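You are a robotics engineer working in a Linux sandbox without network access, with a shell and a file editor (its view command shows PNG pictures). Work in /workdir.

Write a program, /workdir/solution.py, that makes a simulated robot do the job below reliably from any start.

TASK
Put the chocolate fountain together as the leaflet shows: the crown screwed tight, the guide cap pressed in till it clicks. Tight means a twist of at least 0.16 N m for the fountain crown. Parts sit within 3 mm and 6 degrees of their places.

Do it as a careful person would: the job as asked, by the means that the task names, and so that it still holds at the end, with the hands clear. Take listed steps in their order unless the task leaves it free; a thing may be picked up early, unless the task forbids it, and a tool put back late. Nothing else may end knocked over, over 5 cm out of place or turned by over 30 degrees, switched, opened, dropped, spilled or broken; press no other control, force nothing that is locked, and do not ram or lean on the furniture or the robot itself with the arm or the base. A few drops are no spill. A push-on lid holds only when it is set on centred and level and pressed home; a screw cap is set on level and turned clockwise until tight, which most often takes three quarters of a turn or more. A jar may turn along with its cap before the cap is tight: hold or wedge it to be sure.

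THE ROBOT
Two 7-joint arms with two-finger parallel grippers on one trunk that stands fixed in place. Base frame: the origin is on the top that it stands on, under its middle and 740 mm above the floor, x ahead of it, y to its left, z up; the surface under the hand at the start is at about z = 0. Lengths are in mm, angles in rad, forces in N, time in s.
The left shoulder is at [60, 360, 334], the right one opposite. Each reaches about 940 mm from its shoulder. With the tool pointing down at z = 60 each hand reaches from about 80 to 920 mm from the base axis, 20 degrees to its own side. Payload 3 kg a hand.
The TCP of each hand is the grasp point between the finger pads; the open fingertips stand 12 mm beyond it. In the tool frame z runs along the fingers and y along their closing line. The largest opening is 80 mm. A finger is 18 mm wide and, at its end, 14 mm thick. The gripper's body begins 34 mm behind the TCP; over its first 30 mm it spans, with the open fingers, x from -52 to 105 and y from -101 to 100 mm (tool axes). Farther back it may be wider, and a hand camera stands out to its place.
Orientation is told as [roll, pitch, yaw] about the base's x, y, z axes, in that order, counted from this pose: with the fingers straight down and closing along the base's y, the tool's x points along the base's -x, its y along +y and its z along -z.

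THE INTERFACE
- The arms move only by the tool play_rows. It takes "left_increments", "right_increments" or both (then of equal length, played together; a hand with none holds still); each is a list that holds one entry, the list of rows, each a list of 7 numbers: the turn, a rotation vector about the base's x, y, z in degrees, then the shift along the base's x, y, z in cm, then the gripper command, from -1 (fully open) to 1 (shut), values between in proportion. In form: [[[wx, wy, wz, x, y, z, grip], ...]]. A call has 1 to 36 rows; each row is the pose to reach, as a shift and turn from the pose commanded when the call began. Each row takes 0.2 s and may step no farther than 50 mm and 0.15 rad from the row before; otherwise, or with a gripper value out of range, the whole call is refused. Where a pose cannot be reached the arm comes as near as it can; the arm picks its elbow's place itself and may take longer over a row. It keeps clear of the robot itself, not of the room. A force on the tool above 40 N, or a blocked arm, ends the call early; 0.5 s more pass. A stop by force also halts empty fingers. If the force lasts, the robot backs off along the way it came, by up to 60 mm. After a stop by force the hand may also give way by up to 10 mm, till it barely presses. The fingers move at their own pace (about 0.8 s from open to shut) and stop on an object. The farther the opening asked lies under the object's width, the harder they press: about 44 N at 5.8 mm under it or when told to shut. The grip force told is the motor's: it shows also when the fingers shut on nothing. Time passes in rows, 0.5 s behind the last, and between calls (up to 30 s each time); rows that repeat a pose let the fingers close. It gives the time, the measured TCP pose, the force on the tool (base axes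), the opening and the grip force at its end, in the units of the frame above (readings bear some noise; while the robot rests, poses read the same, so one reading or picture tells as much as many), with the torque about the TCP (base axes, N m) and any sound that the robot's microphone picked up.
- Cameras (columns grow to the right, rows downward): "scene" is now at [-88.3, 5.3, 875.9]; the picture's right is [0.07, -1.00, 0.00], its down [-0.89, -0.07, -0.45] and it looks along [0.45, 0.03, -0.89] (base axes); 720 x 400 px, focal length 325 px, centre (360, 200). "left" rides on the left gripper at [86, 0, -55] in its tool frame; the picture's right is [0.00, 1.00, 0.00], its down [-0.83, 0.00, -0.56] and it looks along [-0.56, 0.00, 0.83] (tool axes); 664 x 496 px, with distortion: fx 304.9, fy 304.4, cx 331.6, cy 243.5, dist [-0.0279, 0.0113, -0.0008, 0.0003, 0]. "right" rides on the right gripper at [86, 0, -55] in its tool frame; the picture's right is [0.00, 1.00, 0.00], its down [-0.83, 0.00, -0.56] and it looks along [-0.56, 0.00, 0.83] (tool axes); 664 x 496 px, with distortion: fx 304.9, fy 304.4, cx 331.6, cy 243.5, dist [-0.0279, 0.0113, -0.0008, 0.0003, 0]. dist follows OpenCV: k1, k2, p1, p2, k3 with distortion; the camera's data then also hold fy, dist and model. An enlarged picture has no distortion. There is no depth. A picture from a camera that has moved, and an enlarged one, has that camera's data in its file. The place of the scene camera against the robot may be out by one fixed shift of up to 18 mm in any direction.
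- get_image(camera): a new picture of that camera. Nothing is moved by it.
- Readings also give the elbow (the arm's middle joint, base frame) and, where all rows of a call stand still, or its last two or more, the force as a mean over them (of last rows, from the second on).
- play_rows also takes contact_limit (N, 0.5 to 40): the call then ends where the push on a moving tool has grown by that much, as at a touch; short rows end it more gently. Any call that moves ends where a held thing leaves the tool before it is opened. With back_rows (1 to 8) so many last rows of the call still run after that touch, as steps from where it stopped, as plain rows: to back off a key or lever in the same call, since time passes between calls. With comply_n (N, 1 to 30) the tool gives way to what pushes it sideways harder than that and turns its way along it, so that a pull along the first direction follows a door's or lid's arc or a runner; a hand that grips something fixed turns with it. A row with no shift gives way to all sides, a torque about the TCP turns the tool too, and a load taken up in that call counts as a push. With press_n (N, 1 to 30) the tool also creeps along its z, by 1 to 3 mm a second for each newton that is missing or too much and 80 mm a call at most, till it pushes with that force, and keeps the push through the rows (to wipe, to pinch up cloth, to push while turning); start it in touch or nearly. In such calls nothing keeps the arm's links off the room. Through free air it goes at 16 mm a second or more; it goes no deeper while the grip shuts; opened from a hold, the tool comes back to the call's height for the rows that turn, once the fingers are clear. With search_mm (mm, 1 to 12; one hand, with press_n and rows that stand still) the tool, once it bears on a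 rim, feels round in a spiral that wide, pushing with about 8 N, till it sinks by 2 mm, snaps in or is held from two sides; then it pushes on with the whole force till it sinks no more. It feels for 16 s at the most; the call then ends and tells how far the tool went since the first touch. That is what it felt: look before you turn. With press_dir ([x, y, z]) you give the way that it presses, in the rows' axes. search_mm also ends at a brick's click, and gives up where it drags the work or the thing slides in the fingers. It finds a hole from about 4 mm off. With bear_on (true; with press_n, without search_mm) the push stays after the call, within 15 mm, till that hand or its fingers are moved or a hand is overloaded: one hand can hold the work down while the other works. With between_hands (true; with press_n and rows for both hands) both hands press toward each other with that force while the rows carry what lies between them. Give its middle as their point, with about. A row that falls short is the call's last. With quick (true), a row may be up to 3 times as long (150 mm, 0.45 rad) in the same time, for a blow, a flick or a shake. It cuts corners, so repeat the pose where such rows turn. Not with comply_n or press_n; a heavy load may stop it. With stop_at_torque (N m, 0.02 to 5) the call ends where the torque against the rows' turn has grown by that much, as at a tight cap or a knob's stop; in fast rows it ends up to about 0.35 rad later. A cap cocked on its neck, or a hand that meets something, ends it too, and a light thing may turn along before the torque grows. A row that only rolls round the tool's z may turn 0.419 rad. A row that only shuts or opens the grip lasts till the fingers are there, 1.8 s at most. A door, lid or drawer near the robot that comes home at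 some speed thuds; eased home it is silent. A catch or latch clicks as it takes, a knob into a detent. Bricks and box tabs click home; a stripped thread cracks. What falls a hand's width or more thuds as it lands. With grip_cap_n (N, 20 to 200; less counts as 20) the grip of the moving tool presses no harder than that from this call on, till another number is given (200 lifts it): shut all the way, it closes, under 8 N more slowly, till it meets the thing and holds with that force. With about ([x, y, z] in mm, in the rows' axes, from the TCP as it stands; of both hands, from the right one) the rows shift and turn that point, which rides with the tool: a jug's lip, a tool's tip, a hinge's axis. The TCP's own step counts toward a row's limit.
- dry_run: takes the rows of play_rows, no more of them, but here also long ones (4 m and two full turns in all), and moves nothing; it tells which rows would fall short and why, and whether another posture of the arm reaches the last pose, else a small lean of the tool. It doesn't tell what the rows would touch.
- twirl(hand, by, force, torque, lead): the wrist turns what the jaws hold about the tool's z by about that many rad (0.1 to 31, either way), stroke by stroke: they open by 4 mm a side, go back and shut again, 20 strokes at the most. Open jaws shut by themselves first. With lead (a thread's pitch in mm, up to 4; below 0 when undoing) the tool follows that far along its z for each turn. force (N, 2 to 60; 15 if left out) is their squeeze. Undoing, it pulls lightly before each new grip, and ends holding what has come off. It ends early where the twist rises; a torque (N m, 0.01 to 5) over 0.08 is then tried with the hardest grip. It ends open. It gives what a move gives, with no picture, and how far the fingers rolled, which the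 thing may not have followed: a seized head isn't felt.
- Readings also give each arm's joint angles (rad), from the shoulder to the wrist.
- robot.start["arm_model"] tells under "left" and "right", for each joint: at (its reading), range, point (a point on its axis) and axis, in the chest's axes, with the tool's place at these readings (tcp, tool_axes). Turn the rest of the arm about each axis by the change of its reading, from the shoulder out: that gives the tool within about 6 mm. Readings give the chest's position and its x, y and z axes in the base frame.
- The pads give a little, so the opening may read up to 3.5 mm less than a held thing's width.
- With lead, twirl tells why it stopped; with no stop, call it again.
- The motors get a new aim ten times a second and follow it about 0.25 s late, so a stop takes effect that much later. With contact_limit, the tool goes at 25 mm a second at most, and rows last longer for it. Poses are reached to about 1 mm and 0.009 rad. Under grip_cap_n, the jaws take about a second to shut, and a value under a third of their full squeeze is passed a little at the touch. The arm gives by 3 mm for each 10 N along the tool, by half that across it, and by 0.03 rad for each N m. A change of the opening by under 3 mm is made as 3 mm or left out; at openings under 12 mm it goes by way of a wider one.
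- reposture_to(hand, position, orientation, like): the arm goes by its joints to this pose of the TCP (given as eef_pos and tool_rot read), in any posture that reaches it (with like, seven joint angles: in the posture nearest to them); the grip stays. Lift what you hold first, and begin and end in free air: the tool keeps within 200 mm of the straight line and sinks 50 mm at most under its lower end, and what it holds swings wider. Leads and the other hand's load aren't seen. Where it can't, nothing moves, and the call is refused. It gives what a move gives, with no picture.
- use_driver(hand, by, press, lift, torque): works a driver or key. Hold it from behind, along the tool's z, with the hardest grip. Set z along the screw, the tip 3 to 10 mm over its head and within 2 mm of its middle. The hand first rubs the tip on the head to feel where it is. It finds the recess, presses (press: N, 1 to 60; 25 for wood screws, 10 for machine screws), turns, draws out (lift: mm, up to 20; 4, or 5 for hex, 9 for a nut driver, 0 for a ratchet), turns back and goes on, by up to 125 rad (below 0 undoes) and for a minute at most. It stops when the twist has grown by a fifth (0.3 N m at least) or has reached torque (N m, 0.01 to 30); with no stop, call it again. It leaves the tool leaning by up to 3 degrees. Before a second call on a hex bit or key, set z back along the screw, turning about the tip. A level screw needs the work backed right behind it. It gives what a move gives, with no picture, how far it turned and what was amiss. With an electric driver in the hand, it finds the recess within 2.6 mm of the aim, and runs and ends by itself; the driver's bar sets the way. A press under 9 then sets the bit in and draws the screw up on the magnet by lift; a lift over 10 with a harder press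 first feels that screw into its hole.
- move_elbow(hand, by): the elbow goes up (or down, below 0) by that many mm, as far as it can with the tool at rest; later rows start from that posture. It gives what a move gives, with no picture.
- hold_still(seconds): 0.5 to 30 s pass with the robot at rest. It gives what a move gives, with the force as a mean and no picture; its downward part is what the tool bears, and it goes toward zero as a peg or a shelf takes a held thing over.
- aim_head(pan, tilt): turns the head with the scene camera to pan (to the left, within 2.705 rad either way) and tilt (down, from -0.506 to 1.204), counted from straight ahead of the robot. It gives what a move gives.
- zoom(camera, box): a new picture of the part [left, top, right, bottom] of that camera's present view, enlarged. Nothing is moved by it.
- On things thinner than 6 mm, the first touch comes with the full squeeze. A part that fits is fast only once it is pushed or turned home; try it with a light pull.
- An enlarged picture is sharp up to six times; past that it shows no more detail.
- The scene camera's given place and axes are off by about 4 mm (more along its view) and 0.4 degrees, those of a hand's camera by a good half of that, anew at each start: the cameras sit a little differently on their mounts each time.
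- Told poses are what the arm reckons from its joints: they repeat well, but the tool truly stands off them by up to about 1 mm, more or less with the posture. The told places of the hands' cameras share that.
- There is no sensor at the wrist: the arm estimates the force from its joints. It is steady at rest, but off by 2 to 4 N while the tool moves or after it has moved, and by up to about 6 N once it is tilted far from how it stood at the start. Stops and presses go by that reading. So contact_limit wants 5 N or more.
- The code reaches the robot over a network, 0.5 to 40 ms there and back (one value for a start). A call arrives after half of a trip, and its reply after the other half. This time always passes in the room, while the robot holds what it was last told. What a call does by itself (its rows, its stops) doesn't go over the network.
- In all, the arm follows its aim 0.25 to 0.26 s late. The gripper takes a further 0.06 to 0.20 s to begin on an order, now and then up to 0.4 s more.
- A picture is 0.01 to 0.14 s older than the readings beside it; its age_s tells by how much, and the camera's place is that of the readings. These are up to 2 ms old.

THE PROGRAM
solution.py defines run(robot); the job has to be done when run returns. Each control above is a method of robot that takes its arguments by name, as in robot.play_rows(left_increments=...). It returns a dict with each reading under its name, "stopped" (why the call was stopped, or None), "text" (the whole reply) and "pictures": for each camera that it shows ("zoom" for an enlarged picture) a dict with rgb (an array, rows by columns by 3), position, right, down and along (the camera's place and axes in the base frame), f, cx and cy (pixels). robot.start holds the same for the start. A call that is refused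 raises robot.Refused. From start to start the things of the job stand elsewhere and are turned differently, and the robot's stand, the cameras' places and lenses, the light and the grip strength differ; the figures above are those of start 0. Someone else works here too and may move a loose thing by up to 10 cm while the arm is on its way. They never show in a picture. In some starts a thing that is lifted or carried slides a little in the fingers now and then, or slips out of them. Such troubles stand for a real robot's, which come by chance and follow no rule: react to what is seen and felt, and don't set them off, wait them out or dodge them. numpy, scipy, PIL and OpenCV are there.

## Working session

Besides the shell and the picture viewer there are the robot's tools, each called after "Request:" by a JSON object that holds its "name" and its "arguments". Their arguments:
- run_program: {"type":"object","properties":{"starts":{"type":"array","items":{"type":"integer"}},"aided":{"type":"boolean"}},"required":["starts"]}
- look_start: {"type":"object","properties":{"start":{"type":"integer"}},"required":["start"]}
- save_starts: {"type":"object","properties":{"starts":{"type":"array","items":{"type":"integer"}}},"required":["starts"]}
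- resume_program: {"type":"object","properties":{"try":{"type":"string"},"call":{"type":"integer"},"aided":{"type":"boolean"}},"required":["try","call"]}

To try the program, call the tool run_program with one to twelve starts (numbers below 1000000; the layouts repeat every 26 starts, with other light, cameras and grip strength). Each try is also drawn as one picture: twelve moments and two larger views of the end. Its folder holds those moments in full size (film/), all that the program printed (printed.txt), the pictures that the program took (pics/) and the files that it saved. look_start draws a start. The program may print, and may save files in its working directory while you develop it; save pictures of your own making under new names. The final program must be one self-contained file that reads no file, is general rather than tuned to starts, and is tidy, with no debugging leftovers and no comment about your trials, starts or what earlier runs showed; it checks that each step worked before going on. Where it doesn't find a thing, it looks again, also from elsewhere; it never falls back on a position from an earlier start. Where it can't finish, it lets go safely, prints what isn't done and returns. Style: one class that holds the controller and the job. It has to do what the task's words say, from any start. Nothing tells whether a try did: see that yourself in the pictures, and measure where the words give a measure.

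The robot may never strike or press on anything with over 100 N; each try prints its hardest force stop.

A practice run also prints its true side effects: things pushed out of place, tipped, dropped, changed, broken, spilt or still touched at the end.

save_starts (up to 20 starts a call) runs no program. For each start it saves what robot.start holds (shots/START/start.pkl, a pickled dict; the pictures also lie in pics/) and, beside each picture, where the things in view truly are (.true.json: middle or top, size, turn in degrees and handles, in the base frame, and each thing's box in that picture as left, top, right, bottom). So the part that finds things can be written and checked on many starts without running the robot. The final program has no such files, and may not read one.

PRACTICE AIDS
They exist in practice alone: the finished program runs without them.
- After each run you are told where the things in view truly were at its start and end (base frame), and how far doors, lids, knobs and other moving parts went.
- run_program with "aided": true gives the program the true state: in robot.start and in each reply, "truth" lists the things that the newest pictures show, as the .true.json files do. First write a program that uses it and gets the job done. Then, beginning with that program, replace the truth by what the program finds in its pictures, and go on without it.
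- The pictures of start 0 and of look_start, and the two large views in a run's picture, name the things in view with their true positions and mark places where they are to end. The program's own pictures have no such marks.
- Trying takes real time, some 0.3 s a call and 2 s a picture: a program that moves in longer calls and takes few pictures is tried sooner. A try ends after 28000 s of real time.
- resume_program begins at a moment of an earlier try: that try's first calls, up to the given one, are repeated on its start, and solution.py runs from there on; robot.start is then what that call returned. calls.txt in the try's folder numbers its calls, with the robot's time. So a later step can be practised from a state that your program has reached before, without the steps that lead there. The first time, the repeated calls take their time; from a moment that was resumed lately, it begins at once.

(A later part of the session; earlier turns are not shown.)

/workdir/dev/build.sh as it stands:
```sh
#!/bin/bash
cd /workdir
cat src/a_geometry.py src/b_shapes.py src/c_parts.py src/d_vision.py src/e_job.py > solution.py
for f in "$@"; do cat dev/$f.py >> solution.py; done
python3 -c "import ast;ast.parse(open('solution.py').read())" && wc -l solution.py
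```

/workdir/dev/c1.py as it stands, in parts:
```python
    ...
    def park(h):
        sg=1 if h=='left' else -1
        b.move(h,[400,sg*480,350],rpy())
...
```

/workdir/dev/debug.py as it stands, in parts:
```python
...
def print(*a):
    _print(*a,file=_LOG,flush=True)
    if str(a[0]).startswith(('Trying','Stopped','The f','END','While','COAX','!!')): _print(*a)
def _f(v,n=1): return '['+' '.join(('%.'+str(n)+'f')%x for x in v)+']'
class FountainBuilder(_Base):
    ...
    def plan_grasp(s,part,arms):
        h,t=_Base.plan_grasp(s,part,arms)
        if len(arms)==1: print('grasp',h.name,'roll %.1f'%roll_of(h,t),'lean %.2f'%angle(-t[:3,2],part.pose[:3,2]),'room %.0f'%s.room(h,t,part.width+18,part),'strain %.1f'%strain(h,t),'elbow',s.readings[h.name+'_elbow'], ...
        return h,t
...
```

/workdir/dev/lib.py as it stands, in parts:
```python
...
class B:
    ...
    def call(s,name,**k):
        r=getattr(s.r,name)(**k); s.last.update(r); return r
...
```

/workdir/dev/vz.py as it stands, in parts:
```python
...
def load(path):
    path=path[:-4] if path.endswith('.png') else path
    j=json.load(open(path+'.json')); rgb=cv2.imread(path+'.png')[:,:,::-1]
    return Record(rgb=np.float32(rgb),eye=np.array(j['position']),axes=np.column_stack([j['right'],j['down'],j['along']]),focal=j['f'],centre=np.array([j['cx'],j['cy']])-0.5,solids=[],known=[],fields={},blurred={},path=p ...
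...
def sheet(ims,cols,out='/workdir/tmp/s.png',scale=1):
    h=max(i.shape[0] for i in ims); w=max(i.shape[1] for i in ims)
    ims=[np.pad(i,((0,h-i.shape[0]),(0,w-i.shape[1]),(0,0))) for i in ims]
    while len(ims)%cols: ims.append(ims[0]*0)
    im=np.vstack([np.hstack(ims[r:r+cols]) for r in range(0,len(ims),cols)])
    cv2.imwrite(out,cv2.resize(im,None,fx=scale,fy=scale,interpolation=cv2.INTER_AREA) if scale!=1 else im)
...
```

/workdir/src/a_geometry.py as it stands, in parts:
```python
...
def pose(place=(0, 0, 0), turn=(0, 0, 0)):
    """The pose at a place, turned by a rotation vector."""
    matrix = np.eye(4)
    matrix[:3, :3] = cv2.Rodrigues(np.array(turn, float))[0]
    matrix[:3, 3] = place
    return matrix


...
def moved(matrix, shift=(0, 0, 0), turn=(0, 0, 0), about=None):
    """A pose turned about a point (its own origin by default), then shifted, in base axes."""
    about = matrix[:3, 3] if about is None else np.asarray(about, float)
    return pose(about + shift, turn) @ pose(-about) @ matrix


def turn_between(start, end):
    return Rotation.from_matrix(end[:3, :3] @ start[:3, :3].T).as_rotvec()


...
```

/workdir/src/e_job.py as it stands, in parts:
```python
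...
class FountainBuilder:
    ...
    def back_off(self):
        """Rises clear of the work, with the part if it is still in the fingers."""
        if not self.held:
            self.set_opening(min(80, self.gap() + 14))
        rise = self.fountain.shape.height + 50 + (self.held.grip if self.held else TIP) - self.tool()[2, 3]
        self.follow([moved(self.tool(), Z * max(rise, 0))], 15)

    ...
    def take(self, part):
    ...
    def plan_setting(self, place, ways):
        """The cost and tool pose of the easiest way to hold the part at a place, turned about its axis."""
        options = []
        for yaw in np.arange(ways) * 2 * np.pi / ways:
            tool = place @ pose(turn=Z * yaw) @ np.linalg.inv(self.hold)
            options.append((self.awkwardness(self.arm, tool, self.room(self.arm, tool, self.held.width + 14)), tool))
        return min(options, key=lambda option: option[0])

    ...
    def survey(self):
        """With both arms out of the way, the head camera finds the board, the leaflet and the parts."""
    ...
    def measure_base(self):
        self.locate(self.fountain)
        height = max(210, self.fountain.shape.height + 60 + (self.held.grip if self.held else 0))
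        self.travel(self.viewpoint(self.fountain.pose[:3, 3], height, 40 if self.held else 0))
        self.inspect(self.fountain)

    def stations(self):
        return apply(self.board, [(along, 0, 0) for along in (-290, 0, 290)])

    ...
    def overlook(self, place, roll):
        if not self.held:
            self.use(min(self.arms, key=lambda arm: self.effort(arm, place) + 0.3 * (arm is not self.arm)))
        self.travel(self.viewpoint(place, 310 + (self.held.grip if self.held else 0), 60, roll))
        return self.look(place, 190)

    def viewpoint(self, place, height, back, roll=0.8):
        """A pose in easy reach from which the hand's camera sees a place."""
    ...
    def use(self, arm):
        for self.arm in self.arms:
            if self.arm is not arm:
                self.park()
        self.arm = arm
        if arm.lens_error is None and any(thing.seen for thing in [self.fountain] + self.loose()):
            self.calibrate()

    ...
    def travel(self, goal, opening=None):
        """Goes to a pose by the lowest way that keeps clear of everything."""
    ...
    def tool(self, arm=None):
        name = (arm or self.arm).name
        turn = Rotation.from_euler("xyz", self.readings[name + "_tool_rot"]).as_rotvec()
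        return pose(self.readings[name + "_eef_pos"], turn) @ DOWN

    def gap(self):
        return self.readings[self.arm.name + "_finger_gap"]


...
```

```bash
cd /workdir; for s in 46 71; do echo == $s; awk '/crown rel yaw/{c++} c==1{print} c==2{print; exit}' runs/030_start$s/log.txt | cut -c1-220; done; echo; sed -n 1,32p runs/030_start46/log.txt | cut -c1-220; echo; sed -n 1,40p runs/030_start67/log.txt | cut -c1-200
```

```text
== 46
   crown rel yaw 259
   #279 {'press_n': 8} pos [495.7, -30.6, 253.9] F [-0.1, -2.1, 9.1] T [0.07, -0.01, 0.05] gap 36.1  []
   wring [230.5 36.0 8.0] {} -> [229.9 4.9]
   #285 {'press_n': 8} pos [496.2, -30.0, 252.4] F [0.8, 3.2, 9.8] T [0.0, -0.13, 0.06] gap 36.1  []
   wring [229.9 36.0 8.0] {} -> [228.4 4.9]
   #291 {'press_n': 8} pos [495.6, -30.7, 251.0] F [-0.9, -0.9, 8.8] T [0.05, 0.08, -0.02] gap 36.0  []
   wring [228.4 36.0 8.0] {} -> [227.0 4.9]
   #298 {'press_n': 30} pos [496.3, -29.4, 249.9] F [-1.7, 3.2, 29.0] T [0.47, 0.1, -0.08] gap 36.7  []
   wring [227.0 36.0 30.0] {} -> [225.9 4.9]
   #305 {'press_n': 30, 'stop_at_torque': 0.256} pos [495.6, -29.0, 238.5] F [2.3, 1.7, 27.7] T [0.49, -0.49, 0.03] gap 36.4  []
   wring [225.9 36.0 30.0] {'stop_at_torque': 0.256} -> [214.5 4.9]
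   #312 {'press_n': 30, 'stop_at_torque': 0.256} pos [493.8, -26.8, 239.5] F [2.1, 0.3, 31.4] T [0.71, -0.42, 0.11] gap 36.1  []
   wring [214.5 36.0 30.0] {'stop_at_torque': 0.256} -> [215.5 4.9]
   #319 {'press_n': 30, 'stop_at_torque': 0.20800000000000002} pos [494.4, -28.6, 242.0] F [-0.4, -1.2, 2.7] T [-0.07, -0.11, 0.02] gap 35.9 stopped in row 3 (left hand): the torque grew by the amount asked; the commande
   wring [215.5 36.0 30.0] {'stop_at_torque': 0.20800000000000002} -> [218.0 0.7]
seat -0.2 #323 t574 crown [495.8 -28.0 210.8] tilt 0.1 yaw -28.8 m[0.88]  ERR [0.8 2.0 -0.2] tilt 0.0
   crown rel yaw 258
== 71
   crown rel yaw 115
   #257 {'press_n': 8} pos [628.7, 119.8, 254.2] F [-0.8, 0.8, 8.4] T [-0.03, 0.14, 0.05] gap 36.0  []
   wring [231.0 36.0 8.0] {} -> [230.2 4.9]
   #263 {'press_n': 8} pos [629.0, 119.5, 253.0] F [-2.0, -0.2, 7.6] T [-0.07, 0.07, -0.01] gap 36.2  []
   wring [230.2 36.0 8.0] {} -> [229.0 4.9]
   #269 {'press_n': 8} pos [629.7, 119.2, 251.7] F [-2.3, 1.4, 7.6] T [-0.09, 0.0, 0.04] gap 36.0  []
   wring [229.0 36.0 8.0] {} -> [227.7 4.9]
   #276 {'press_n': 30} pos [629.9, 121.4, 250.2] F [-2.5, 5.3, 30.1] T [0.34, 0.18, -0.07] gap 37.4  []
   wring [227.7 36.0 30.0] {} -> [226.2 4.9]
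   #283 {'press_n': 30, 'stop_at_torque': 0.256} pos [630.2, 121.8, 238.7] F [2.8, 2.0, 22.9] T [0.46, -0.34, 0.02] gap 36.5  []
   wring [226.2 36.0 30.0] {'stop_at_torque': 0.256} -> [214.7 4.9]
   #290 {'press_n': 30, 'stop_at_torque': 0.256} pos [628.6, 120.6, 241.9] F [0.3, 0.0, 2.7] T [-0.13, 0.07, -0.09] gap 36.0 stopped in row 2 (left hand): the torque grew by the amount asked; the commanded pose is now th
   wring [214.7 36.0 30.0] {'stop_at_torque': 0.256} -> [217.9 0.4]
seat -0.1 #294 t517 crown [628.9 120.6 210.9] tilt 0.2 yaw -0.7 m[0.93]  ERR [-0.2 -1.4 -0.1] tilt 0.0
   crown rel yaw 115

stock #8 base[498 -30] coup? auge[438 -235] tube[646 -262] larg[443 341] spac[485 -400] midd[430 137] spac[601 -338] smal[610 163] crow[511 228] cap[572 299] real 93
inspect #10 t32 base [491.2 -29.4 18.3] tilt 0.0 yaw 1.1 m[0.92]  ERR [-3.8 0.6 6.3] tilt 0.0 TOP [] yaw 1.1
inspect #12 t38 base [495.1 -33.9 18.2] tilt 0.0 yaw -1.2 m[0.94]  ERR [0.1 -3.9 6.2] tilt 0.0 TOP [] yaw -1.2
inspect #14 t43 base [499.3 -30.2 17.9] tilt 0.0 yaw -1.1 m[0.86]  ERR [4.3 -0.2 5.9] tilt 0.0 TOP [] yaw -1.1
lens error right [4.06 -0.25 -6.13]
stock #16 base[495 -30] coup[617 -37]? auge[438 -235] tube[646 -262] larg[443 341] spac[485 -400] midd[431 134] spac[601 -338] smal[607 161] crow[509 225] cap[572 299] real 217
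inspect #18 t53 base [495.5 -29.9 11.9] tilt 0.0 yaw 0.3 m[0.94]  ERR [0.5 0.1 -0.1] tilt 0.0 TOP [] yaw 0.3
stock #20 base[496 -30] coup[617 -37]? auge[438 -235] tube[646 -262] larg[443 341] spac[485 -400] midd[431 134] spac[601 -338] smal[605 163] crow[509 225] cap[568 298] real 252
inspect #27 t77 base [496.2 -25.7 11.7] tilt 0.0 yaw 1.9 m[0.95]  ERR [1.2 4.3 -0.3] tilt 0.0 TOP [] yaw 1.9
inspect #29 t82 base [498.9 -29.5 11.7] tilt 0.0 yaw 0.3 m[0.94]  ERR [3.9 0.5 -0.3] tilt 0.0 TOP [] yaw 0.3
inspect #31 t87 base [495.0 -32.0 12.0] tilt 0.0 yaw 0.2 m[0.89]  ERR [-0.0 -2.0 -0.0] tilt 0.0 TOP [] yaw 0.2
lens error left [-0.81 3.15 0.20]
stock #33 base[496 -29] coup[617 -37]? auge[435 -230] tube[637 -259] larg[444 338] spac[482 -392] midd[431 136] spac[597 -330] smal[608 161] crow[510 227] cap[572 296] real 390
stock #41 base[496 -29] coup[611 -61]T29 auge[435 -229] tube[641 -255] larg[443 337] spac[480 -390] midd[431 136] spac[595 -328] smal[606 160] crow[509 225] cap[569 294] real 485
Trying again: no hand can get at the drive coupling.
stock #45 base[496 -29] coup[608 -59] auge[435 -229] tube[641 -256] larg[443 337] spac[480 -390] midd[431 136] spac[595 -333] smal[606 160] crow[509 225] cap[569 294] real 519
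inspect #47 t138 coupling [608.7 -58.5 12.1] tilt 0.0 yaw -34.2 m[0.91]  ERR [0.7 1.5 -5.9] tilt 0.0 yaw -0.2
grasp left roll -1.3 lean 0.50 room 8 strain 0.1 elbow [345.0, 263.0, 460.0] q [0.2 0.9 0.5 1.4 -0.5 0.9 -1.9]
   LOW ELBOW #49 left [369.8, 273.0, 391.1] [609.1, -58.5, 29.2]
   LOW ELBOW #50 left [369.8, 273.0, 391.1] [609.2, -58.5, 29.4]
hold #53 t149 coupling [619.4 73.4 51.7] tilt 0.5 yaw -0.7 m[0.86]  ERR [0.4 1.3 -6.3] tilt 0.0 yaw 0.3
    in hand [8.2 -0.6 15.7] was [7.9 -0.1 15.4] axis [-27.5 0.4] gap 20.5
   #54 {'contact_limit': 7} pos [620.6, 73.2, 29.2] F [0.2, -0.6, 2.6] T [0.26, -0.1, 0.11] gap 20.5 touch []
   #55 {'contact_limit': 7} pos [620.6, 73.3, 29.2] F [-0.6, -2.5, 1.8] T [0.46, -0.13, 0.1] gap 20.5 touch []
release #55 at -72.5 over seat F [-0.6, -2.5, 1.8]
stock #60 base[496 -29] coup[620 73] auge[435 -229] tube[641 -256] larg[443 337] spac[480 -390] midd[431 136] spac[595 -333] smal[607 161] crow[509 225] cap[569 294] real 635
inspect #62 t164 coupling [620.1 73.2 11.8] tilt 0.0 yaw -1.1 m[0.91]  ERR [0.1 1.2 -6.2] tilt 0.0 yaw -0.1
grasp left roll -0.7 lean 0.00 room 28 strain 0.0 elbow [318.1, 318.0, 530.0] q [0.0 0.7 0.5 1.9 -0.5 0.7 -1.2]
top #68 t174 base [495.7 -28.4 12.0] tilt 0.0 yaw 0.1 m[0.86]  ERR [0.7 1.6 -0.0] tilt 0.0 TOP [] yaw 0.1
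hold #69 t174 coupling [460.1 -13.3 121.9] tilt 0.2 yaw 0.9 m[0.87]  ERR [1.1 1.7 -6.1] tilt 0.0 yaw -0.1
    in hand [-0.0 -0.0 16.4] was [0.0 -0.0 15.3] axis [0.0 -0.0] gap 20.2
release #73 at -0.1 over seat F [-0.4, -0.8, 4.6]

stock #8 base[640 -261]T5 coup[624 -104] auge[432 -219] tube[390 -362] larg[469 356] spac[475 -145] midd[394 143] spac[561 -412]T32 smal[629 80] crow[526 173] cap[567 310] real 107
inspect #10 t42 middle tier [391.4 132.2 11.4] tilt 0.0 yaw 0.0 m[0.87]  ERR [-1.6 0.2 -1.1] tilt 0.0
inspect #12 t46 middle tier [391.9 132.3 11.1] tilt 0.0 yaw 0.0 m[0.91]  ERR [-1.1 0.3 -1.4] tilt 0.0
inspect #14 t50 middle tier [392.2 132.5 11.2] tilt 0.0 yaw 0.0 m[0.88]  ERR [-0.8 0.5 -1.3] tilt 0.0
lens error right [0.32 -0.07 0.75]
stock #16 base[636 -266]T6 coup[620 -110] auge[432 -219] tube[390 -362] larg[469 356] spac[475 -145] midd[392 132] spac[559 -418]T31 smal[629 80] crow[526 173] cap[567 310] real 248
inspect #18 t59 base [635.5 -266.4 9.3] tilt 5.8 yaw 3.3 m[0.91]  ERR [-0.1 0.6 0.1] tilt 6.0 TOP [] yaw 0.3
stock #20 base[636 -266]T6 coup[621 -111] auge[432 -219] tube[390 -362] larg[469 356] spac[475 -145] midd[392 132] spac[559 -418]T31 smal[623 71] crow[526 173] cap[567 310] real 272
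inspect #22 t67 coupling [618.8 -111.7 11.9] tilt 0.0 yaw 9.4 m[0.92]  ERR [-0.2 0.3 -6.1] tilt 0.0 yaw 0.4
grasp right roll 2.1 lean 0.00 room 24 strain 0.7 elbow [302.1, -300.8, 545.8] q [0.2 0.6 0.3 2.0 -0.3 0.6 1.5]
top #28 t77 base [634.9 -266.9 9.4] tilt 5.8 yaw 3.6 m[0.92]  ERR [-0.8 0.1 0.2] tilt 6.0 TOP [] yaw 0.6
hold #29 t77 coupling [667.7 -299.0 118.6] tilt 5.5 yaw 93.1 m[0.76]  ERR [-1.7 1.0 -5.4] tilt 6.0 yaw 0.1
    in hand [0.7 0.2 14.5] was [0.1 0.1 14.7] axis [0.3 -0.1] gap 20.4
   #32 {'contact_limit': 7} pos [644.4, -266.8, 95.3] F [1.0, -1.0, 0.8] T [0.05, 0.17, 0.04] gap 20.4 touch []
release #32 at -0.1 over seat F [1.0, -1.0, 0.8]
seat 0.1 #37 t90 coupling [642.6 -266.9 81.1] tilt 5.8 yaw 93.8 m[0.89]  ERR [-1.7 1.1 -6.0] tilt 6.0 yaw -0.2
stock #39 foun[635 -267]T6 auge[430 -224] tube[390 -367] larg[469 356] spac[474 -151] midd[392 132] spac[562 -418]T31 smal[623 71] crow[526 173] cap[567 310] real 438
inspect #42 t97 auger [429.8 -224.9 11.1] tilt 0.0 yaw -89.2 m[0.91]  ERR [-0.2 1.1 -0.9] tilt 0.0 yaw -0.2
grasp right roll 0.7 lean 0.00 room 52 strain 0.0 elbow [54.1, -293.1, 654.1] q [-0.4 -0.3 0.8 2.7 0.3 0.6 -0.3]
top #48 t109 base [635.5 -266.9 9.3] tilt 5.8 yaw 94.0 m[0.80]  ERR [-0.1 0.1 0.1] tilt 6.0 TOP [] yaw 1.0
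hold #50 t109 auger [661.7 -301.2 118.6] tilt 6.3 yaw -86.0 m[0.87]  ERR [-0.3 1.2 -0.8] tilt 6.0 yaw -0.0
    in hand [1.2 0.5 100.9] was [0.2 0.5 101.2] axis [-0.4 -0.1] gap 21.6
release #54 at -0.7 over seat F [-2.3, 0.0, 1.0]
seat 0.1 #60 t120 auger [644.4 -266.5 95.0] tilt 6.1 yaw -87.0 m[0.89]  ERR [-0.7 0.6 -0.4] tilt 6.0 yaw -1.0
stock #62 foun[636 -267]T6 tube[390 -367] larg[469 356] spac[474 -148] midd[392 132] spac[561 -416]T31 smal[623 71] crow[526 173] cap[567 310] real 589
inspect #64 t130 tube [388.9 -367.7 11.2] tilt 0.0 yaw -0.0 m[0.86]  ERR [-0.1 0.3 -0.8] tilt 0.0
grasp right roll -0.9 lean 0.00 room 73 strain 1.4 elbow [27.0, -329.9, 657.9] q [-0.3 -0.4 0.2 2.8 0.1 0.7 -2.3]
top #70 t140 base [636.5 -266.3 9.2] tilt 5.8 yaw -85.7 m[0.76]  ERR [0.8 0.7 0.0] tilt 6.0 TOP ['[52.1 8.7]'] yaw 1.3
hold #71 t140 tube [607.3 -274.3 241.7] tilt 5.4 yaw 2.7 m[0.90]  ERR [-0.7 0.7 -0.7] tilt 5.0
    in hand [0.5 0.1 127.6] was [0.8 0.3 127.8] axis [-0.1 0.0] gap 29.6
release #75 at -0.8 over seat F [-1.4, 0.1, 3.0]
seat -0.5 #80 t155 tube [642.0 -266.4 68.5] tilt 5.9 yaw 2.7 m[0.91]  ERR [-0.3 0.6 -0.9] tilt 6.0
inspect #83 t164 large tier [464.1 343.2 15.1] tilt 0.0 yaw 0.0 m[0.89]  ERR [-1.9 1.2 2.6] tilt 0.0
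inspect #85 t168 large tier [466.3 344.3 15.0] tilt 0.0 yaw 0.0 m[0.91]  ERR [0.3 2.3 2.5] tilt 0.0
inspect #87 t172 large tier [466.9 341.9 14.9] tilt 0.0 yaw 0.0 m[0.91]  ERR [0.9 -0.1 2.4] tilt 0.0
lens error left [0.62 1.48 -2.97]
stock #89 foun[636 -266]T6 larg[466 343] spac[474 -148] midd[392 132] spac[561 -416]T31 smal[623 71] crow[522 162] cap[563 296] real 810
inspect #91 t181 large tier [465.7 342.5 12.0] tilt 0.0 yaw 0.0 m[0.89]  ERR [-0.3 0.5 -0.5] tilt 0.0
grasp left roll 0.8 lean 0.00 room 69 strain 0.0 elbow [179.2, 362.8, 638.1] q [-0.1 0.1 0.2 2.7 -0.1 0.3 0.0]
hold #97 t190 large tier [451.3 268.6 52.0] tilt 0.2 yaw -22.5 m[0.91]  ERR [-0.7 0.5 0.5] tilt 0.0
```

```bash
cd /workdir; python3 - <<'E'
import json
j=json.load(open('shots/0/pics/000_scene.true.json'))
for t in j['things']:
    if 'spacer' in t['name'] or 'board' in t['name']: print(t)
print({k:v for k,v in j.items() if k!='things'})
E
cat > dev/x5.py <<'E'

# scratch: drop parts in mid-carry and take pictures of them
import json as _j
class Drops(FountainBuilder):
    def truths(s,key):
        return [t for t in s.lastT if key in t['name']]
    def look(s,*a,**k):
        v=FountainBuilder.look(s,*a,**k); s.pics.append(dict(n=s.n,tag=s.tag,truth=s.lastT,tool=s.tool().tolist(),arm=s.arm.name,gap=s.gap())); _j.dump(s.pics,open('pics.json','w')); return v
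    def key(s,shape): return shape.name.split()[-1] if 'tier' not in shape.name else shape.name
    def run(s):
        s.pics=[]; s.tag='survey'; s.survey(); rng=np.random.default_rng(int(s.readings['left_eef_pos'][0]*10+s.fountain.pose[0,3]*10))
        s.measure_base(); s.tag='coupling'
        s.look(s.fountain.pose[:3,3],400)
        T=s.truths('coupling')
        if T:
            c=T[0]['centre']; s.parts[0].pose=pose((c[0],c[1],12),Z*np.radians(T[0]['yaw'])); s.parts[0].seen=True
            for roll in (0.8,-1.2): s.overlook(s.parts[0].pose[:3,3],roll)
        for k in (0,1,2,4,8,9,7):
            part=s.parts[k]; key=s.key(part.shape)
            try:
                s.tag='take '+key
                arm,grasp=s.plan_grasp(part,s.arms); s.use(arm)
                s.locate=lambda thing:None
                s.take(part)
                goal=s.plan_setting(s.fountain.pose@pose(Z*(110 if k<2 else 240)),8)[1]; goal=moved(goal,(part.shape.radius+28)*goal[:3,1])
                ways=[]; s.move=lambda way,step=45: ways.append(way); s.travel(goal); del s.move
                poses=[s.tool()]
                for g in ways[0]:
                    last=poses[-1]; sh,tu=(g-last)[:3,3],turn_between(last,g); n=1+int(max(np.linalg.norm(sh)/45,np.linalg.norm(tu)/0.14))
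                    poses+=[moved(last,sh*x,tu*x) for x in np.arange(1,n+1)/n]
                poses=poses[:36]; at=int(rng.uniform(0.15,0.85)*len(poses)); o=poses[0]
                rows=[[*np.degrees(turn_between(o,w)),*(w-o)[:3,3]/10,1 if i<at else -1] for i,w in enumerate(poses[1:])]
                s.call('play_rows',**{s.arm.name+'_increments':[np.array(rows).tolist()]}); s.held=None; s.arm.opening=80
                frm=poses[min(at+1,len(poses)-1)][:3,3]
                s.tag='over '+key; part.seen=False; part.pose=pose((*frm[:2],12)); s.overlook(frm,0.8)
                T=s.truths(key)
                if not T: print('!! lost',key,_f(frm,0)); continue
                t=min(T,key=lambda t:np.linalg.norm(np.array(t['centre'])[:2]-frm[:2])); c=np.array(t['centre'],float)
                print('!! drop',key,'row %d/%d'%(at,len(poses)),'from',_f(frm,0),'->',t['centre'],'tilt',t['tilt'],'yaw',t['yaw'],'r from base %.0f'%np.linalg.norm((c-s.fountain.pose[:3,3])[:2]))
                part.pose=pose((c[0],c[1],12))
                if t['tilt']>5:
                    s.tag='close '+key; s.travel(s.viewpoint(c,140 if k not in(1,2) else 190,0,0)); s.look(c,np.hypot(part.shape.radius,part.shape.height/2)+12)
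            except RuntimeError as e:
                print('!!',key,e); s.held=None; s.back_off()
        s.tag='stations'
        for p in s.stations(): s.overlook(p,0.8)
        s.park(); s.tag='tiles'; s.look((400,0,0),450,'scene')
        for p in s.stations(): s.look(p,215,'scene')
        print('END #%d t%.0f real %.0f'%(s.n,s.readings['time'],_time.time()-s.t0))
def run(robot): Drops(robot).run()
E
dev/build.sh debug x5
```

```text
{'name': 'black spacer', 'centre': [667.0, -367.0, 18.0], 'size': [38.0, 38.0, 20.0], 'yaw': 53.0, 'tilt': 32, 'foot_top_z': [-2.0, 38.0], 'box': [484, 116, 498, 128]}
{'name': 'black spacer', 'centre': [473.0, -197.0, 22.0], 'size': [38.0, 38.0, 20.0], 'yaw': 114.0, 'tilt': 0, 'foot_top_z': [12.0, 32.0], 'box': [434, 161, 449, 175]}
{'name': 'fountain board', 'centre': [448.0, -22.0, 12.0], 'size': [780.0, 300.0, 23.0], 'yaw': 135.0, 'tilt': 0, 'foot_top_z': [0.0, 23.0], 'box': [247, 85, 503, 298]}
{'time_s': 0.0}
1218 solution.py
```

Request:
{"name": "run_program", "arguments": {"starts": [92,78,98,81,80,84,90,95], "aided": true}}

```text
start 92: the program ran to its end; ended at 227 s after 113 calls; force stops 0; side effects: none; picture: runs/031_start92/film.png
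truly, at the start (base frame, mm): fountain base middle [400.0, -18.0, 55.0], turned 45.0 degrees; drive coupling middle [351.0, -131.0, 25.0], turned 43.0 degrees; white auger middle [216.0, -117.0, 77.0], turned 45.0 degrees; riser tube middle [74.0, -170.0, 86.0], turned 21.0 degrees; large tier middle [603.0, 308.0, 30.0], turned -27.0 degrees; black spacer middle [288.0, -336.0, 22.0], turned 119.0 degrees; middle tier middle [470.0, 145.0, 30.0], turned 45.0 degrees; black spacer middle [202.0, -349.0, 22.0], turned 149.0 degrees; small tier middle [593.0, -41.0, 30.0], turned -147.0 degrees; fountain crown middle [633.0, 124.0, 25.0], turned 45.0 degrees; guide cap middle [573.0, 74.0, 27.0], turned 25.0 degrees; fountain board middle [407.0, -25.0, 12.0], turned 45.0 degrees
truly, at the end (base frame, mm): fountain base middle [400.0, -18.0, 55.0], turned 45.0 degrees; drive coupling middle [352.0, -131.0, 25.0], turned 45.0 degrees; white auger middle [365.0, -13.0, 94.0], turned -10.0 degrees; riser tube middle [284.0, -216.0, 32.0], turned 9.0 degrees; large tier middle [603.0, 308.0, 30.0], turned -27.0 degrees; black spacer middle [432.0, -128.0, 22.0], turned 148.0 degrees; middle tier middle [470.0, 145.0, 30.0], turned 45.0 degrees; black spacer middle [202.0, -349.0, 22.0], turned 149.0 degrees; small tier middle [615.0, 1.0, 36.0], turned 143.0 degrees; fountain crown middle [426.0, 5.0, 85.0], turned 0.0 degrees; guide cap middle [455.0, 41.0, 25.0], turned 74.0 degrees
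!! drop coupling row 1/7 from [350 -130 135] -> [352.0, -131.0, 25.0] tilt 0 yaw 45.0 r from base 123
!! drop auger row 6/11 from [361 -75 247] -> [365.0, -14.0, 94.0] tilt 105 yaw -12.0 r from base 34
!! #58 thud
!! drop tube row 6/15 from [276 -111 275] -> [284.0, -216.0, 32.0] tilt 94 yaw 9.0 r from base 230
!! #69 thud
!! drop spacer row 9/15 from [426 -100 238] -> [432.0, -128.0, 22.0] tilt 0 yaw 148.0 r from base 116
!! #78 thud
!! drop crown row 8/11 from [441 15 276] -> [426.0, 5.0, 85.0] tilt 0 yaw 0.0 r from base 35
!! #87 thud
!! drop cap row 5/10 from [478 16 224] -> [497.0, 24.0, 25.0] tilt 108 yaw -71.0 r from base 107
!! #98 thud
!! drop small tier row 5/10 from [491 -0 224] -> [603.0, 12.0, 36.0] tilt 118 yaw 144.0 r from base 206
END #113 t226 real 811

start 78: the program ran to its end; ended at 248 s after 112 calls; force stops 0; side effects: none; picture: runs/031_start78/film.png
truly, at the start (base frame, mm): fountain base middle [441.0, -29.0, 55.0], turned 135.0 degrees; drive coupling middle [553.0, 68.0, 25.0], turned -145.0 degrees; white auger middle [539.0, -213.0, 77.0], turned 135.0 degrees; riser tube middle [670.0, -193.0, 86.0], turned -50.0 degrees; large tier middle [135.0, 162.0, 30.0], turned -96.0 degrees; black spacer middle [667.0, -367.0, 18.0], turned 53.0 degrees; middle tier middle [278.0, 42.0, 30.0], turned 135.0 degrees; black spacer middle [473.0, -197.0, 22.0], turned 114.0 degrees; small tier middle [401.0, 148.0, 30.0], turned 156.0 degrees; fountain crown middle [300.0, 205.0, 25.0], turned 135.0 degrees; guide cap middle [260.0, 257.0, 27.0], turned 61.0 degrees; fountain leaflet middle [284.0, -295.0, 133.0], turned 140.0 degrees; fountain board middle [448.0, -22.0, 12.0], turned 135.0 degrees
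truly, at the end (base frame, mm): fountain base middle [441.0, -29.0, 55.0], turned 135.0 degrees; drive coupling middle [535.0, 35.0, 23.0], turned 115.0 degrees; white auger middle [572.0, -169.0, 23.0], turned -135.0 degrees; riser tube middle [557.0, -79.0, 86.0], turned -31.0 degrees; large tier middle [135.0, 162.0, 30.0], turned -96.0 degrees; black spacer middle [667.0, -367.0, 18.0], turned 53.0 degrees; middle tier middle [278.0, 42.0, 30.0], turned 135.0 degrees; black spacer middle [474.0, -194.0, 22.0], turned 113.0 degrees; small tier middle [405.0, 122.0, 30.0], turned 165.0 degrees; fountain crown middle [367.0, 78.0, 25.0], turned 132.0 degrees; guide cap middle [300.0, 209.0, 27.0], turned 52.0 degrees
!! #38 thud
!! drop coupling row 4/9 from [519 15 147] -> [535.0, 35.0, 23.0] tilt 90 yaw 105.0 r from base 114
!! #50 thud
!! drop auger row 6/10 from [493 -69 244] -> [572.0, -169.0, 23.0] tilt 90 yaw -135.0 r from base 193
!! #63 thud
!! drop tube row 7/15 from [540 -70 320] -> [557.0, -79.0, 86.0] tilt 0 yaw -31.0 r from base 127
!! drop spacer row 1/10 from [468 -170 116] -> [474.0, -194.0, 22.0] tilt 0 yaw 113.0 r from base 169
!! #81 thud
!! drop crown row 5/12 from [365 78 183] -> [368.0, 79.0, 25.0] tilt 0 yaw 133.0 r from base 129
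!! drop cap row 2/13 from [305 204 115] -> [300.0, 209.0, 27.0] tilt 0 yaw 52.0 r from base 275
!! drop small tier row 2/10 from [401 107 135] -> [405.0, 122.0, 30.0] tilt 0 yaw 165.0 r from base 154
END #112 t248 real 876

start 98: the program ran to its end; ended at 210 s after 94 calls; force stops 0; side effects: none; picture: runs/031_start98/film.png
truly, at the start (base frame, mm): fountain base middle [495.0, -30.0, 55.0], turned 90.0 degrees; drive coupling middle [608.0, -60.0, 25.0], turned -34.0 degrees; white auger middle [435.0, -230.0, 77.0], turned 90.0 degrees; riser tube middle [640.0, -257.0, 86.0], turned -138.0 degrees; large tier middle [443.0, 336.0, 30.0], turned -96.0 degrees; black spacer middle [481.0, -391.0, 22.0], turned 150.0 degrees; middle tier middle [430.0, 135.0, 30.0], turned 90.0 degrees; black spacer middle [595.0, -330.0, 22.0], turned -158.0 degrees; small tier middle [606.0, 160.0, 30.0], turned 9.0 degrees; fountain crown middle [509.0, 225.0, 25.0], turned 176.0 degrees; guide cap middle [569.0, 294.0, 27.0], turned -1.0 degrees; fountain board middle [505.0, -30.0, 12.0], turned 90.0 degrees
truly, at the end (base frame, mm): fountain base middle [495.0, -30.0, 55.0], turned 90.0 degrees; drive coupling middle [609.0, -60.0, 25.0], turned -34.0 degrees; white auger middle [435.0, -230.0, 77.0], turned 90.0 degrees; riser tube middle [640.0, -257.0, 86.0], turned -138.0 degrees; large tier middle [443.0, 336.0, 30.0], turned -96.0 degrees; black spacer middle [481.0, -391.0, 22.0], turned 150.0 degrees; middle tier middle [430.0, 135.0, 30.0], turned 90.0 degrees; black spacer middle [595.0, -330.0, 22.0], turned -158.0 degrees; small tier middle [599.0, 115.0, 30.0], turned -3.0 degrees; fountain crown middle [479.0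, 1.0, 94.0], turned -177.0 degrees; guide cap middle [536.0, -42.0, 87.0], turned -3.0 degrees
!! drop coupling row 1/9 from [608 -60 120] -> [609.0, -60.0, 25.0] tilt 0 yaw -34.0 r from base 119
!! auger the auger is not where it was
!! tube the riser tube is not where it was
!! spacer the spacer is not where it was
!! drop crown row 7/12 from [464 24 229] -> [479.0, 1.0, 94.0] tilt 79 yaw -177.0 r from base 34
!! #70 thud
!! drop cap row 11/14 from [536 -40 284] -> [536.0, -42.0, 87.0] tilt 0 yaw -3.0 r from base 44
!! drop small tier row 2/10 from [595 112 134] -> [599.0, 115.0, 30.0] tilt 0 yaw -3.0 r from base 179
END #94 t209 real 706

start 81: the program ran to its end; ended at 226 s after 104 calls; force stops 0; side effects: none; picture: runs/031_start81/film.png
truly, at the start (base frame, mm): fountain base middle [475.0, -59.0, 55.0], turned -91.0 degrees; drive coupling middle [604.0, -58.0, 25.0], turned -8.0 degrees; white auger middle [444.0, -244.0, 77.0], turned 91.0 degrees; riser tube middle [408.0, -317.0, 86.0], turned 163.0 degrees; large tier middle [437.0, 256.0, 30.0], turned 91.0 degrees; black spacer middle [624.0, -183.0, 22.0], turned -151.0 degrees; middle tier middle [400.0, 124.0, 30.0], turned 85.0 degrees; black spacer middle [442.0, -408.0, 22.0], turned 95.0 degrees; small tier middle [618.0, 97.0, 30.0], turned -71.0 degrees; fountain crown middle [538.0, 217.0, 25.0], turned -11.0 degrees; guide cap middle [536.0, 288.0, 27.0], turned 175.0 degrees; fountain board middle [509.0, -42.0, 12.0], turned 91.0 degrees
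truly, at the end (base frame, mm): fountain base middle [475.0, -59.0, 55.0], turned -91.0 degrees; drive coupling middle [604.0, -58.0, 25.0], turned -8.0 degrees; white auger middle [519.0, -184.0, 23.0], turned 123.0 degrees; riser tube middle [413.0, -223.0, 32.0], turned 157.0 degrees; large tier middle [437.0, 256.0, 30.0], turned 91.0 degrees; middle tier middle [400.0, 124.0, 30.0], turned 85.0 degrees; black spacer middle [442.0, -408.0, 22.0], turned 95.0 degrees; small tier middle [503.0, -86.0, 102.0], turned -74.0 degrees; fountain crown middle [551.0, 166.0, 34.0], turned -45.0 degrees; guide cap middle [595.0, 207.0, 27.0], turned -180.0 degrees
!! coupling the drive coupling is not where it was
!! #35 thud
!! drop auger row 3/11 from [450 -213 248] -> [519.0, -184.0, 23.0] tilt 90 yaw 123.0 r from base 133
!! #46 thud
!! drop tube row 7/12 from [434 -125 333] -> [413.0, -223.0, 32.0] tilt 94 yaw 157.0 r from base 176
!! #57 thud
!! drop spacer row 4/11 from [546 -131 185] -> [546.0, -131.0, 22.0] tilt 0 yaw -154.0 r from base 101
!! drop crown row 2/13 from [527 150 108] -> [551.0, 166.0, 34.0] tilt 79 yaw -45.0 r from base 237
!! cap the guide cap is not where it was
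!! #88 thud
!! drop small tier row 9/11 from [529 -94 284] -> [503.0, -86.0, 102.0] tilt 23 yaw -74.0 r from base 39
END #104 t226 real 761

start 80: the program ran to its end; ended at 250 s after 115 calls; force stops 0; side effects: none; picture: runs/031_start80/film.png
truly, at the start (base frame, mm): fountain base middle [448.0, -23.0, 55.0], turned 87.0 degrees; drive coupling middle [639.0, -58.0, 25.0], turned -56.0 degrees; white auger middle [435.0, -230.0, 77.0], turned 90.0 degrees; riser tube middle [379.0, -304.0, 86.0], turned 107.0 degrees; large tier middle [413.0, 276.0, 30.0], turned 15.0 degrees; black spacer middle [588.0, -384.0, 22.0], turned 113.0 degrees; middle tier middle [440.0, 129.0, 30.0], turned 4.0 degrees; black spacer middle [453.0, -156.0, 22.0], turned -81.0 degrees; small tier middle [641.0, 59.0, 30.0], turned 64.0 degrees; fountain crown middle [560.0, 235.0, 25.0], turned 90.0 degrees; guide cap middle [572.0, 305.0, 27.0], turned -92.0 degrees; fountain board middle [505.0, -30.0, 12.0], turned 90.0 degrees
truly, at the end (base frame, mm): fountain base middle [448.0, -23.0, 55.0], turned 87.0 degrees; drive coupling middle [452.0, -64.0, 82.0], turned -140.0 degrees; white auger middle [431.0, 8.0, 97.0], turned 146.0 degrees; riser tube middle [372.0, -21.0, 113.0], turned 54.0 degrees; large tier middle [413.0, 276.0, 30.0], turned 15.0 degrees; black spacer middle [588.0, -384.0, 22.0], turned 114.0 degrees; middle tier middle [440.0, 129.0, 30.0], turned 4.0 degrees; black spacer middle [453.0, -155.0, 22.0], turned -80.0 degrees; small tier middle [698.0, 22.0, 18.0], turned 21.0 degrees; fountain crown middle [482.0, -11.0, 94.0], turned 25.0 degrees; guide cap middle [527.0, 29.0, 27.0], turned -94.0 degrees
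!! drop coupling row 7/11 from [454 -44 162] -> [484.0, -38.0, 82.0] tilt 90 yaw -87.0 r from base 39
!! drop auger row 8/11 from [410 -26 233] -> [412.0, -33.0, 137.0] tilt 0 yaw 88.0 r from base 37
!! #58 thud
!! drop tube row 10/12 from [495 -48 380] -> [371.0, -21.0, 113.0] tilt 85 yaw 54.0 r from base 78
!! drop spacer row 1/10 from [453 -156 107] -> [453.0, -155.0, 22.0] tilt 0 yaw -80.0 r from base 133
!! #80 thud
!! drop crown row 9/12 from [499 -39 275] -> [482.0, -11.0, 93.0] tilt 79 yaw 25.0 r from base 35
!! #91 thud
!! drop cap row 9/14 from [523 25 246] -> [527.0, 29.0, 27.0] tilt 0 yaw -94.0 r from base 94
!! #100 thud
!! drop small tier row 6/10 from [530 -2 255] -> [698.0, 22.0, 18.0] tilt 0 yaw 21.0 r from base 253
END #115 t250 real 863

start 84: the program ran to its end; ended at 243 s after 110 calls; force stops 0; side effects: none; picture: runs/031_start84/film.png
truly, at the start (base frame, mm): fountain base middle [504.0, -29.0, 55.0], turned 89.0 degrees; drive coupling middle [621.0, -73.0, 25.0], turned -68.0 degrees; white auger middle [441.0, -228.0, 77.0], turned 89.0 degrees; riser tube middle [498.0, -214.0, 86.0], turned -97.0 degrees; large tier middle [453.0, 329.0, 30.0], turned 13.0 degrees; black spacer middle [384.0, -28.0, 22.0], turned -80.0 degrees; middle tier middle [441.0, 137.0, 30.0], turned 89.0 degrees; black spacer middle [592.0, -380.0, 22.0], turned 70.0 degrees; small tier middle [646.0, 188.0, 30.0], turned -89.0 degrees; fountain crown middle [557.0, 173.0, 25.0], turned -28.0 degrees; guide cap middle [559.0, 316.0, 27.0], turned 89.0 degrees; fountain board middle [514.0, -29.0, 12.0], turned 89.0 degrees; fountain leaflet middle [194.0, -25.0, 133.0], turned 83.0 degrees
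truly, at the end (base frame, mm): fountain base middle [504.0, -29.0, 55.0], turned 89.0 degrees; drive coupling middle [621.0, -73.0, 25.0], turned -68.0 degrees; white auger middle [485.0, -44.0, 91.0], turned -113.0 degrees; riser tube middle [560.0, -203.0, 32.0], turned -174.0 degrees; large tier middle [453.0, 329.0, 30.0], turned 13.0 degrees; black spacer middle [505.0, -73.0, 91.0], turned -20.0 degrees; middle tier middle [441.0, 137.0, 30.0], turned 89.0 degrees; black spacer middle [592.0, -380.0, 22.0], turned 70.0 degrees; small tier middle [626.0, 126.0, 30.0], turned -104.0 degrees; fountain crown middle [516.0, 90.0, 25.0], turned -29.0 degrees; guide cap middle [572.0, 137.0, 27.0], turned 70.0 degrees
!! coupling the drive coupling is not where it was
!! #42 thud
!! drop auger row 10/13 from [521 -63 251] -> [486.0, -46.0, 91.0] tilt 81 yaw -109.0 r from base 24
!! drop tube row 4/10 from [538 -113 296] -> [560.0, -203.0, 32.0] tilt 94 yaw -174.0 r from base 183
!! #65 thud
!! drop spacer row 6/9 from [458 -42 274] -> [505.0, -73.0, 91.0] tilt 90 yaw -20.0 r from base 44
!! #76 thud
!! drop crown row 4/10 from [509 78 186] -> [516.0, 90.0, 25.0] tilt 0 yaw -29.0 r from base 120
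!! #86 thud
!! drop cap row 6/13 from [570 128 200] -> [572.0, 137.0, 27.0] tilt 0 yaw 70.0 r from base 180
!! #95 thud
!! drop small tier row 3/11 from [621 114 153] -> [626.0, 126.0, 30.0] tilt 0 yaw -104.0 r from base 198
END #110 t243 real 814

start 90: the program ran to its end; ended at 242 s after 111 calls; force stops 0; side effects: none; picture: runs/031_start90/film.png
truly, at the start (base frame, mm): fountain base middle [507.0, -9.0, 55.0], turned -94.0 degrees; drive coupling middle [637.0, 24.0, 25.0], turned 29.0 degrees; white auger middle [431.0, -226.0, 77.0], turned 90.0 degrees; riser tube middle [455.0, -384.0, 86.0], turned 141.0 degrees; large tier middle [413.0, 309.0, 30.0], turned 91.0 degrees; black spacer middle [379.0, -390.0, 22.0], turned 163.0 degrees; middle tier middle [428.0, 139.0, 30.0], turned 90.0 degrees; black spacer middle [543.0, -393.0, 22.0], turned -131.0 degrees; small tier middle [586.0, -174.0, 30.0], turned 48.0 degrees; fountain crown middle [548.0, 223.0, 25.0], turned -78.0 degrees; guide cap middle [568.0, 343.0, 27.0], turned 25.0 degrees; fountain board middle [502.0, -26.0, 12.0], turned 90.0 degrees
truly, at the end (base frame, mm): fountain base middle [507.0, -9.0, 55.0], turned -94.0 degrees; drive coupling middle [625.0, 20.0, 25.0], turned 28.0 degrees; white auger middle [484.0, 6.0, 137.0], turned 109.0 degrees; riser tube middle [517.0, -137.0, 86.0], turned 166.0 degrees; large tier middle [413.0, 309.0, 30.0], turned 91.0 degrees; black spacer middle [498.0, -176.0, 24.0], turned 142.0 degrees; middle tier middle [428.0, 139.0, 30.0], turned 90.0 degrees; black spacer middle [543.0, -393.0, 22.0], turned -131.0 degrees; small tier middle [583.0, -169.0, 30.0], turned 49.0 degrees; fountain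 crown middle [549.0, 223.0, 25.0], turned -78.0 degrees; guide cap middle [602.0, 128.0, 25.0], turned 77.0 degrees
!! #30 thud
!! drop coupling row 3/16 from [622 20 163] -> [625.0, 20.0, 25.0] tilt 0 yaw 28.0 r from base 121
!! drop auger row 9/12 from [481 19 244] -> [484.0, 6.0, 137.0] tilt 0 yaw 109.0 r from base 27
!! #49 thud
!! drop tube row 8/16 from [515 -144 299] -> [517.0, -137.0, 86.0] tilt 0 yaw 166.0 r from base 129
!! #58 thud
!! drop spacer row 10/18 from [495 -151 217] -> [498.0, -176.0, 24.0] tilt 6 yaw 142.0 r from base 168
!! drop crown row 1/12 from [555 197 89] -> [549.0, 223.0, 25.0] tilt 0 yaw -78.0 r from base 237
!! #85 thud
!! drop cap row 6/13 from [579 148 199] -> [602.0, 128.0, 25.0] tilt 108 yaw 77.0 r from base 168
!! #97 thud
!! drop small tier row 4/12 from [565 -148 221] -> [583.0, -169.0, 30.0] tilt 0 yaw 49.0 r from base 176
END #111 t241 real 822

start 95: the program ran to its end; ended at 210 s after 94 calls; force stops 0; side effects: none; picture: runs/031_start95/film.png
truly, at the start (base frame, mm): fountain base middle [490.0, -17.0, 55.0], turned 90.0 degrees; drive coupling middle [605.0, -64.0, 25.0], turned -144.0 degrees; white auger middle [429.0, -216.0, 77.0], turned 90.0 degrees; riser tube middle [384.0, -342.0, 86.0], turned -177.0 degrees; large tier middle [438.0, 284.0, 30.0], turned 90.0 degrees; black spacer middle [422.0, -134.0, 22.0], turned -94.0 degrees; middle tier middle [636.0, 369.0, 25.0], turned -1.0 degrees; black spacer middle [609.0, -369.0, 22.0], turned -1.0 degrees; small tier middle [632.0, 122.0, 30.0], turned 13.0 degrees; fountain crown middle [558.0, 248.0, 25.0], turned 90.0 degrees; guide cap middle [490.0, 188.0, 27.0], turned -49.0 degrees; fountain board middle [500.0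, -17.0, 12.0], turned 90.0 degrees
truly, at the end (base frame, mm): fountain base middle [490.0, -17.0, 55.0], turned 90.0 degrees; white auger middle [429.0, -216.0, 77.0], turned 90.0 degrees; riser tube middle [384.0, -342.0, 86.0], turned -177.0 degrees; large tier middle [438.0, 284.0, 30.0], turned 90.0 degrees; black spacer middle [422.0, -134.0, 22.0], turned -94.0 degrees; middle tier middle [636.0, 369.0, 25.0], turned -1.0 degrees; black spacer middle [609.0, -369.0, 22.0], turned -1.0 degrees; small tier middle [619.0, 93.0, 30.0], turned 14.0 degrees; fountain crown middle [523.0, -26.0, 85.0], turned 22.0 degrees; guide cap middle [506.0, 9.0, 87.0], turned 16.0 degrees
!! #30 thud
!! drop coupling row 2/9 from [604 -63 150] -> [603.0, -65.0, 25.0] tilt 0 yaw -145.0 r from base 123
!! auger the auger is not where it was
!! tube the riser tube is not where it was
!! spacer the spacer is not where it was
!! #59 thud
!! drop crown row 10/13 from [535 -43 275] -> [523.0, -26.0, 85.0] tilt 0 yaw 22.0 r from base 35
!! #68 thud
!! drop cap row 6/11 from [528 41 232] -> [506.0, 9.0, 87.0] tilt 180 yaw 16.0 r from base 31
!! drop small tier row 2/10 from [612 82 134] -> [619.0, 93.0, 30.0] tilt 0 yaw 14.0 r from base 170
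END #94 t210 real 721
```

```bash
cd /workdir; export OMP_NUM_THREADS=1
cat > dev/dz.py <<'E'
exec(open('/workdir/dev/vz.py').read())
RUNS=sorted(glob.glob('/workdir/runs/031_*'))
def shots(d):
    P=json.load(open(d+'/pics.json')); F=sorted(glob.glob(d+'/pics/*zoom.png'),key=lambda f:int(f.split('/')[-1].split('_')[0]))
    assert len(P)==len(F)
    for p,f in zip(P,F): p['file']=f
    return P
E
python3 - <<'E'
exec(open('dev/dz.py').read())
ims=[]
for d in RUNS:
    for p in shots(d):
        if p['tag'].startswith('close'):
            im=cv2.imread(p['file']); cv2.putText(im,d[-2:]+' '+p['tag'][6:],(10,40),0,1.3,(0,0,255),3); ims.append(im)
print(len(ims)); sheet(ims,5,scale=0.42)
ims=[]
for d in RUNS:
    P=[p for p in shots(d) if p['tag']=='coupling'][1:]
    if d[-2:] in('92','78','98','81'):
        for p in P: ims.append(cv2.imread(p['file']))
sheet(ims,4,'tmp/s2.png',0.6)
E
```

```text
20
```

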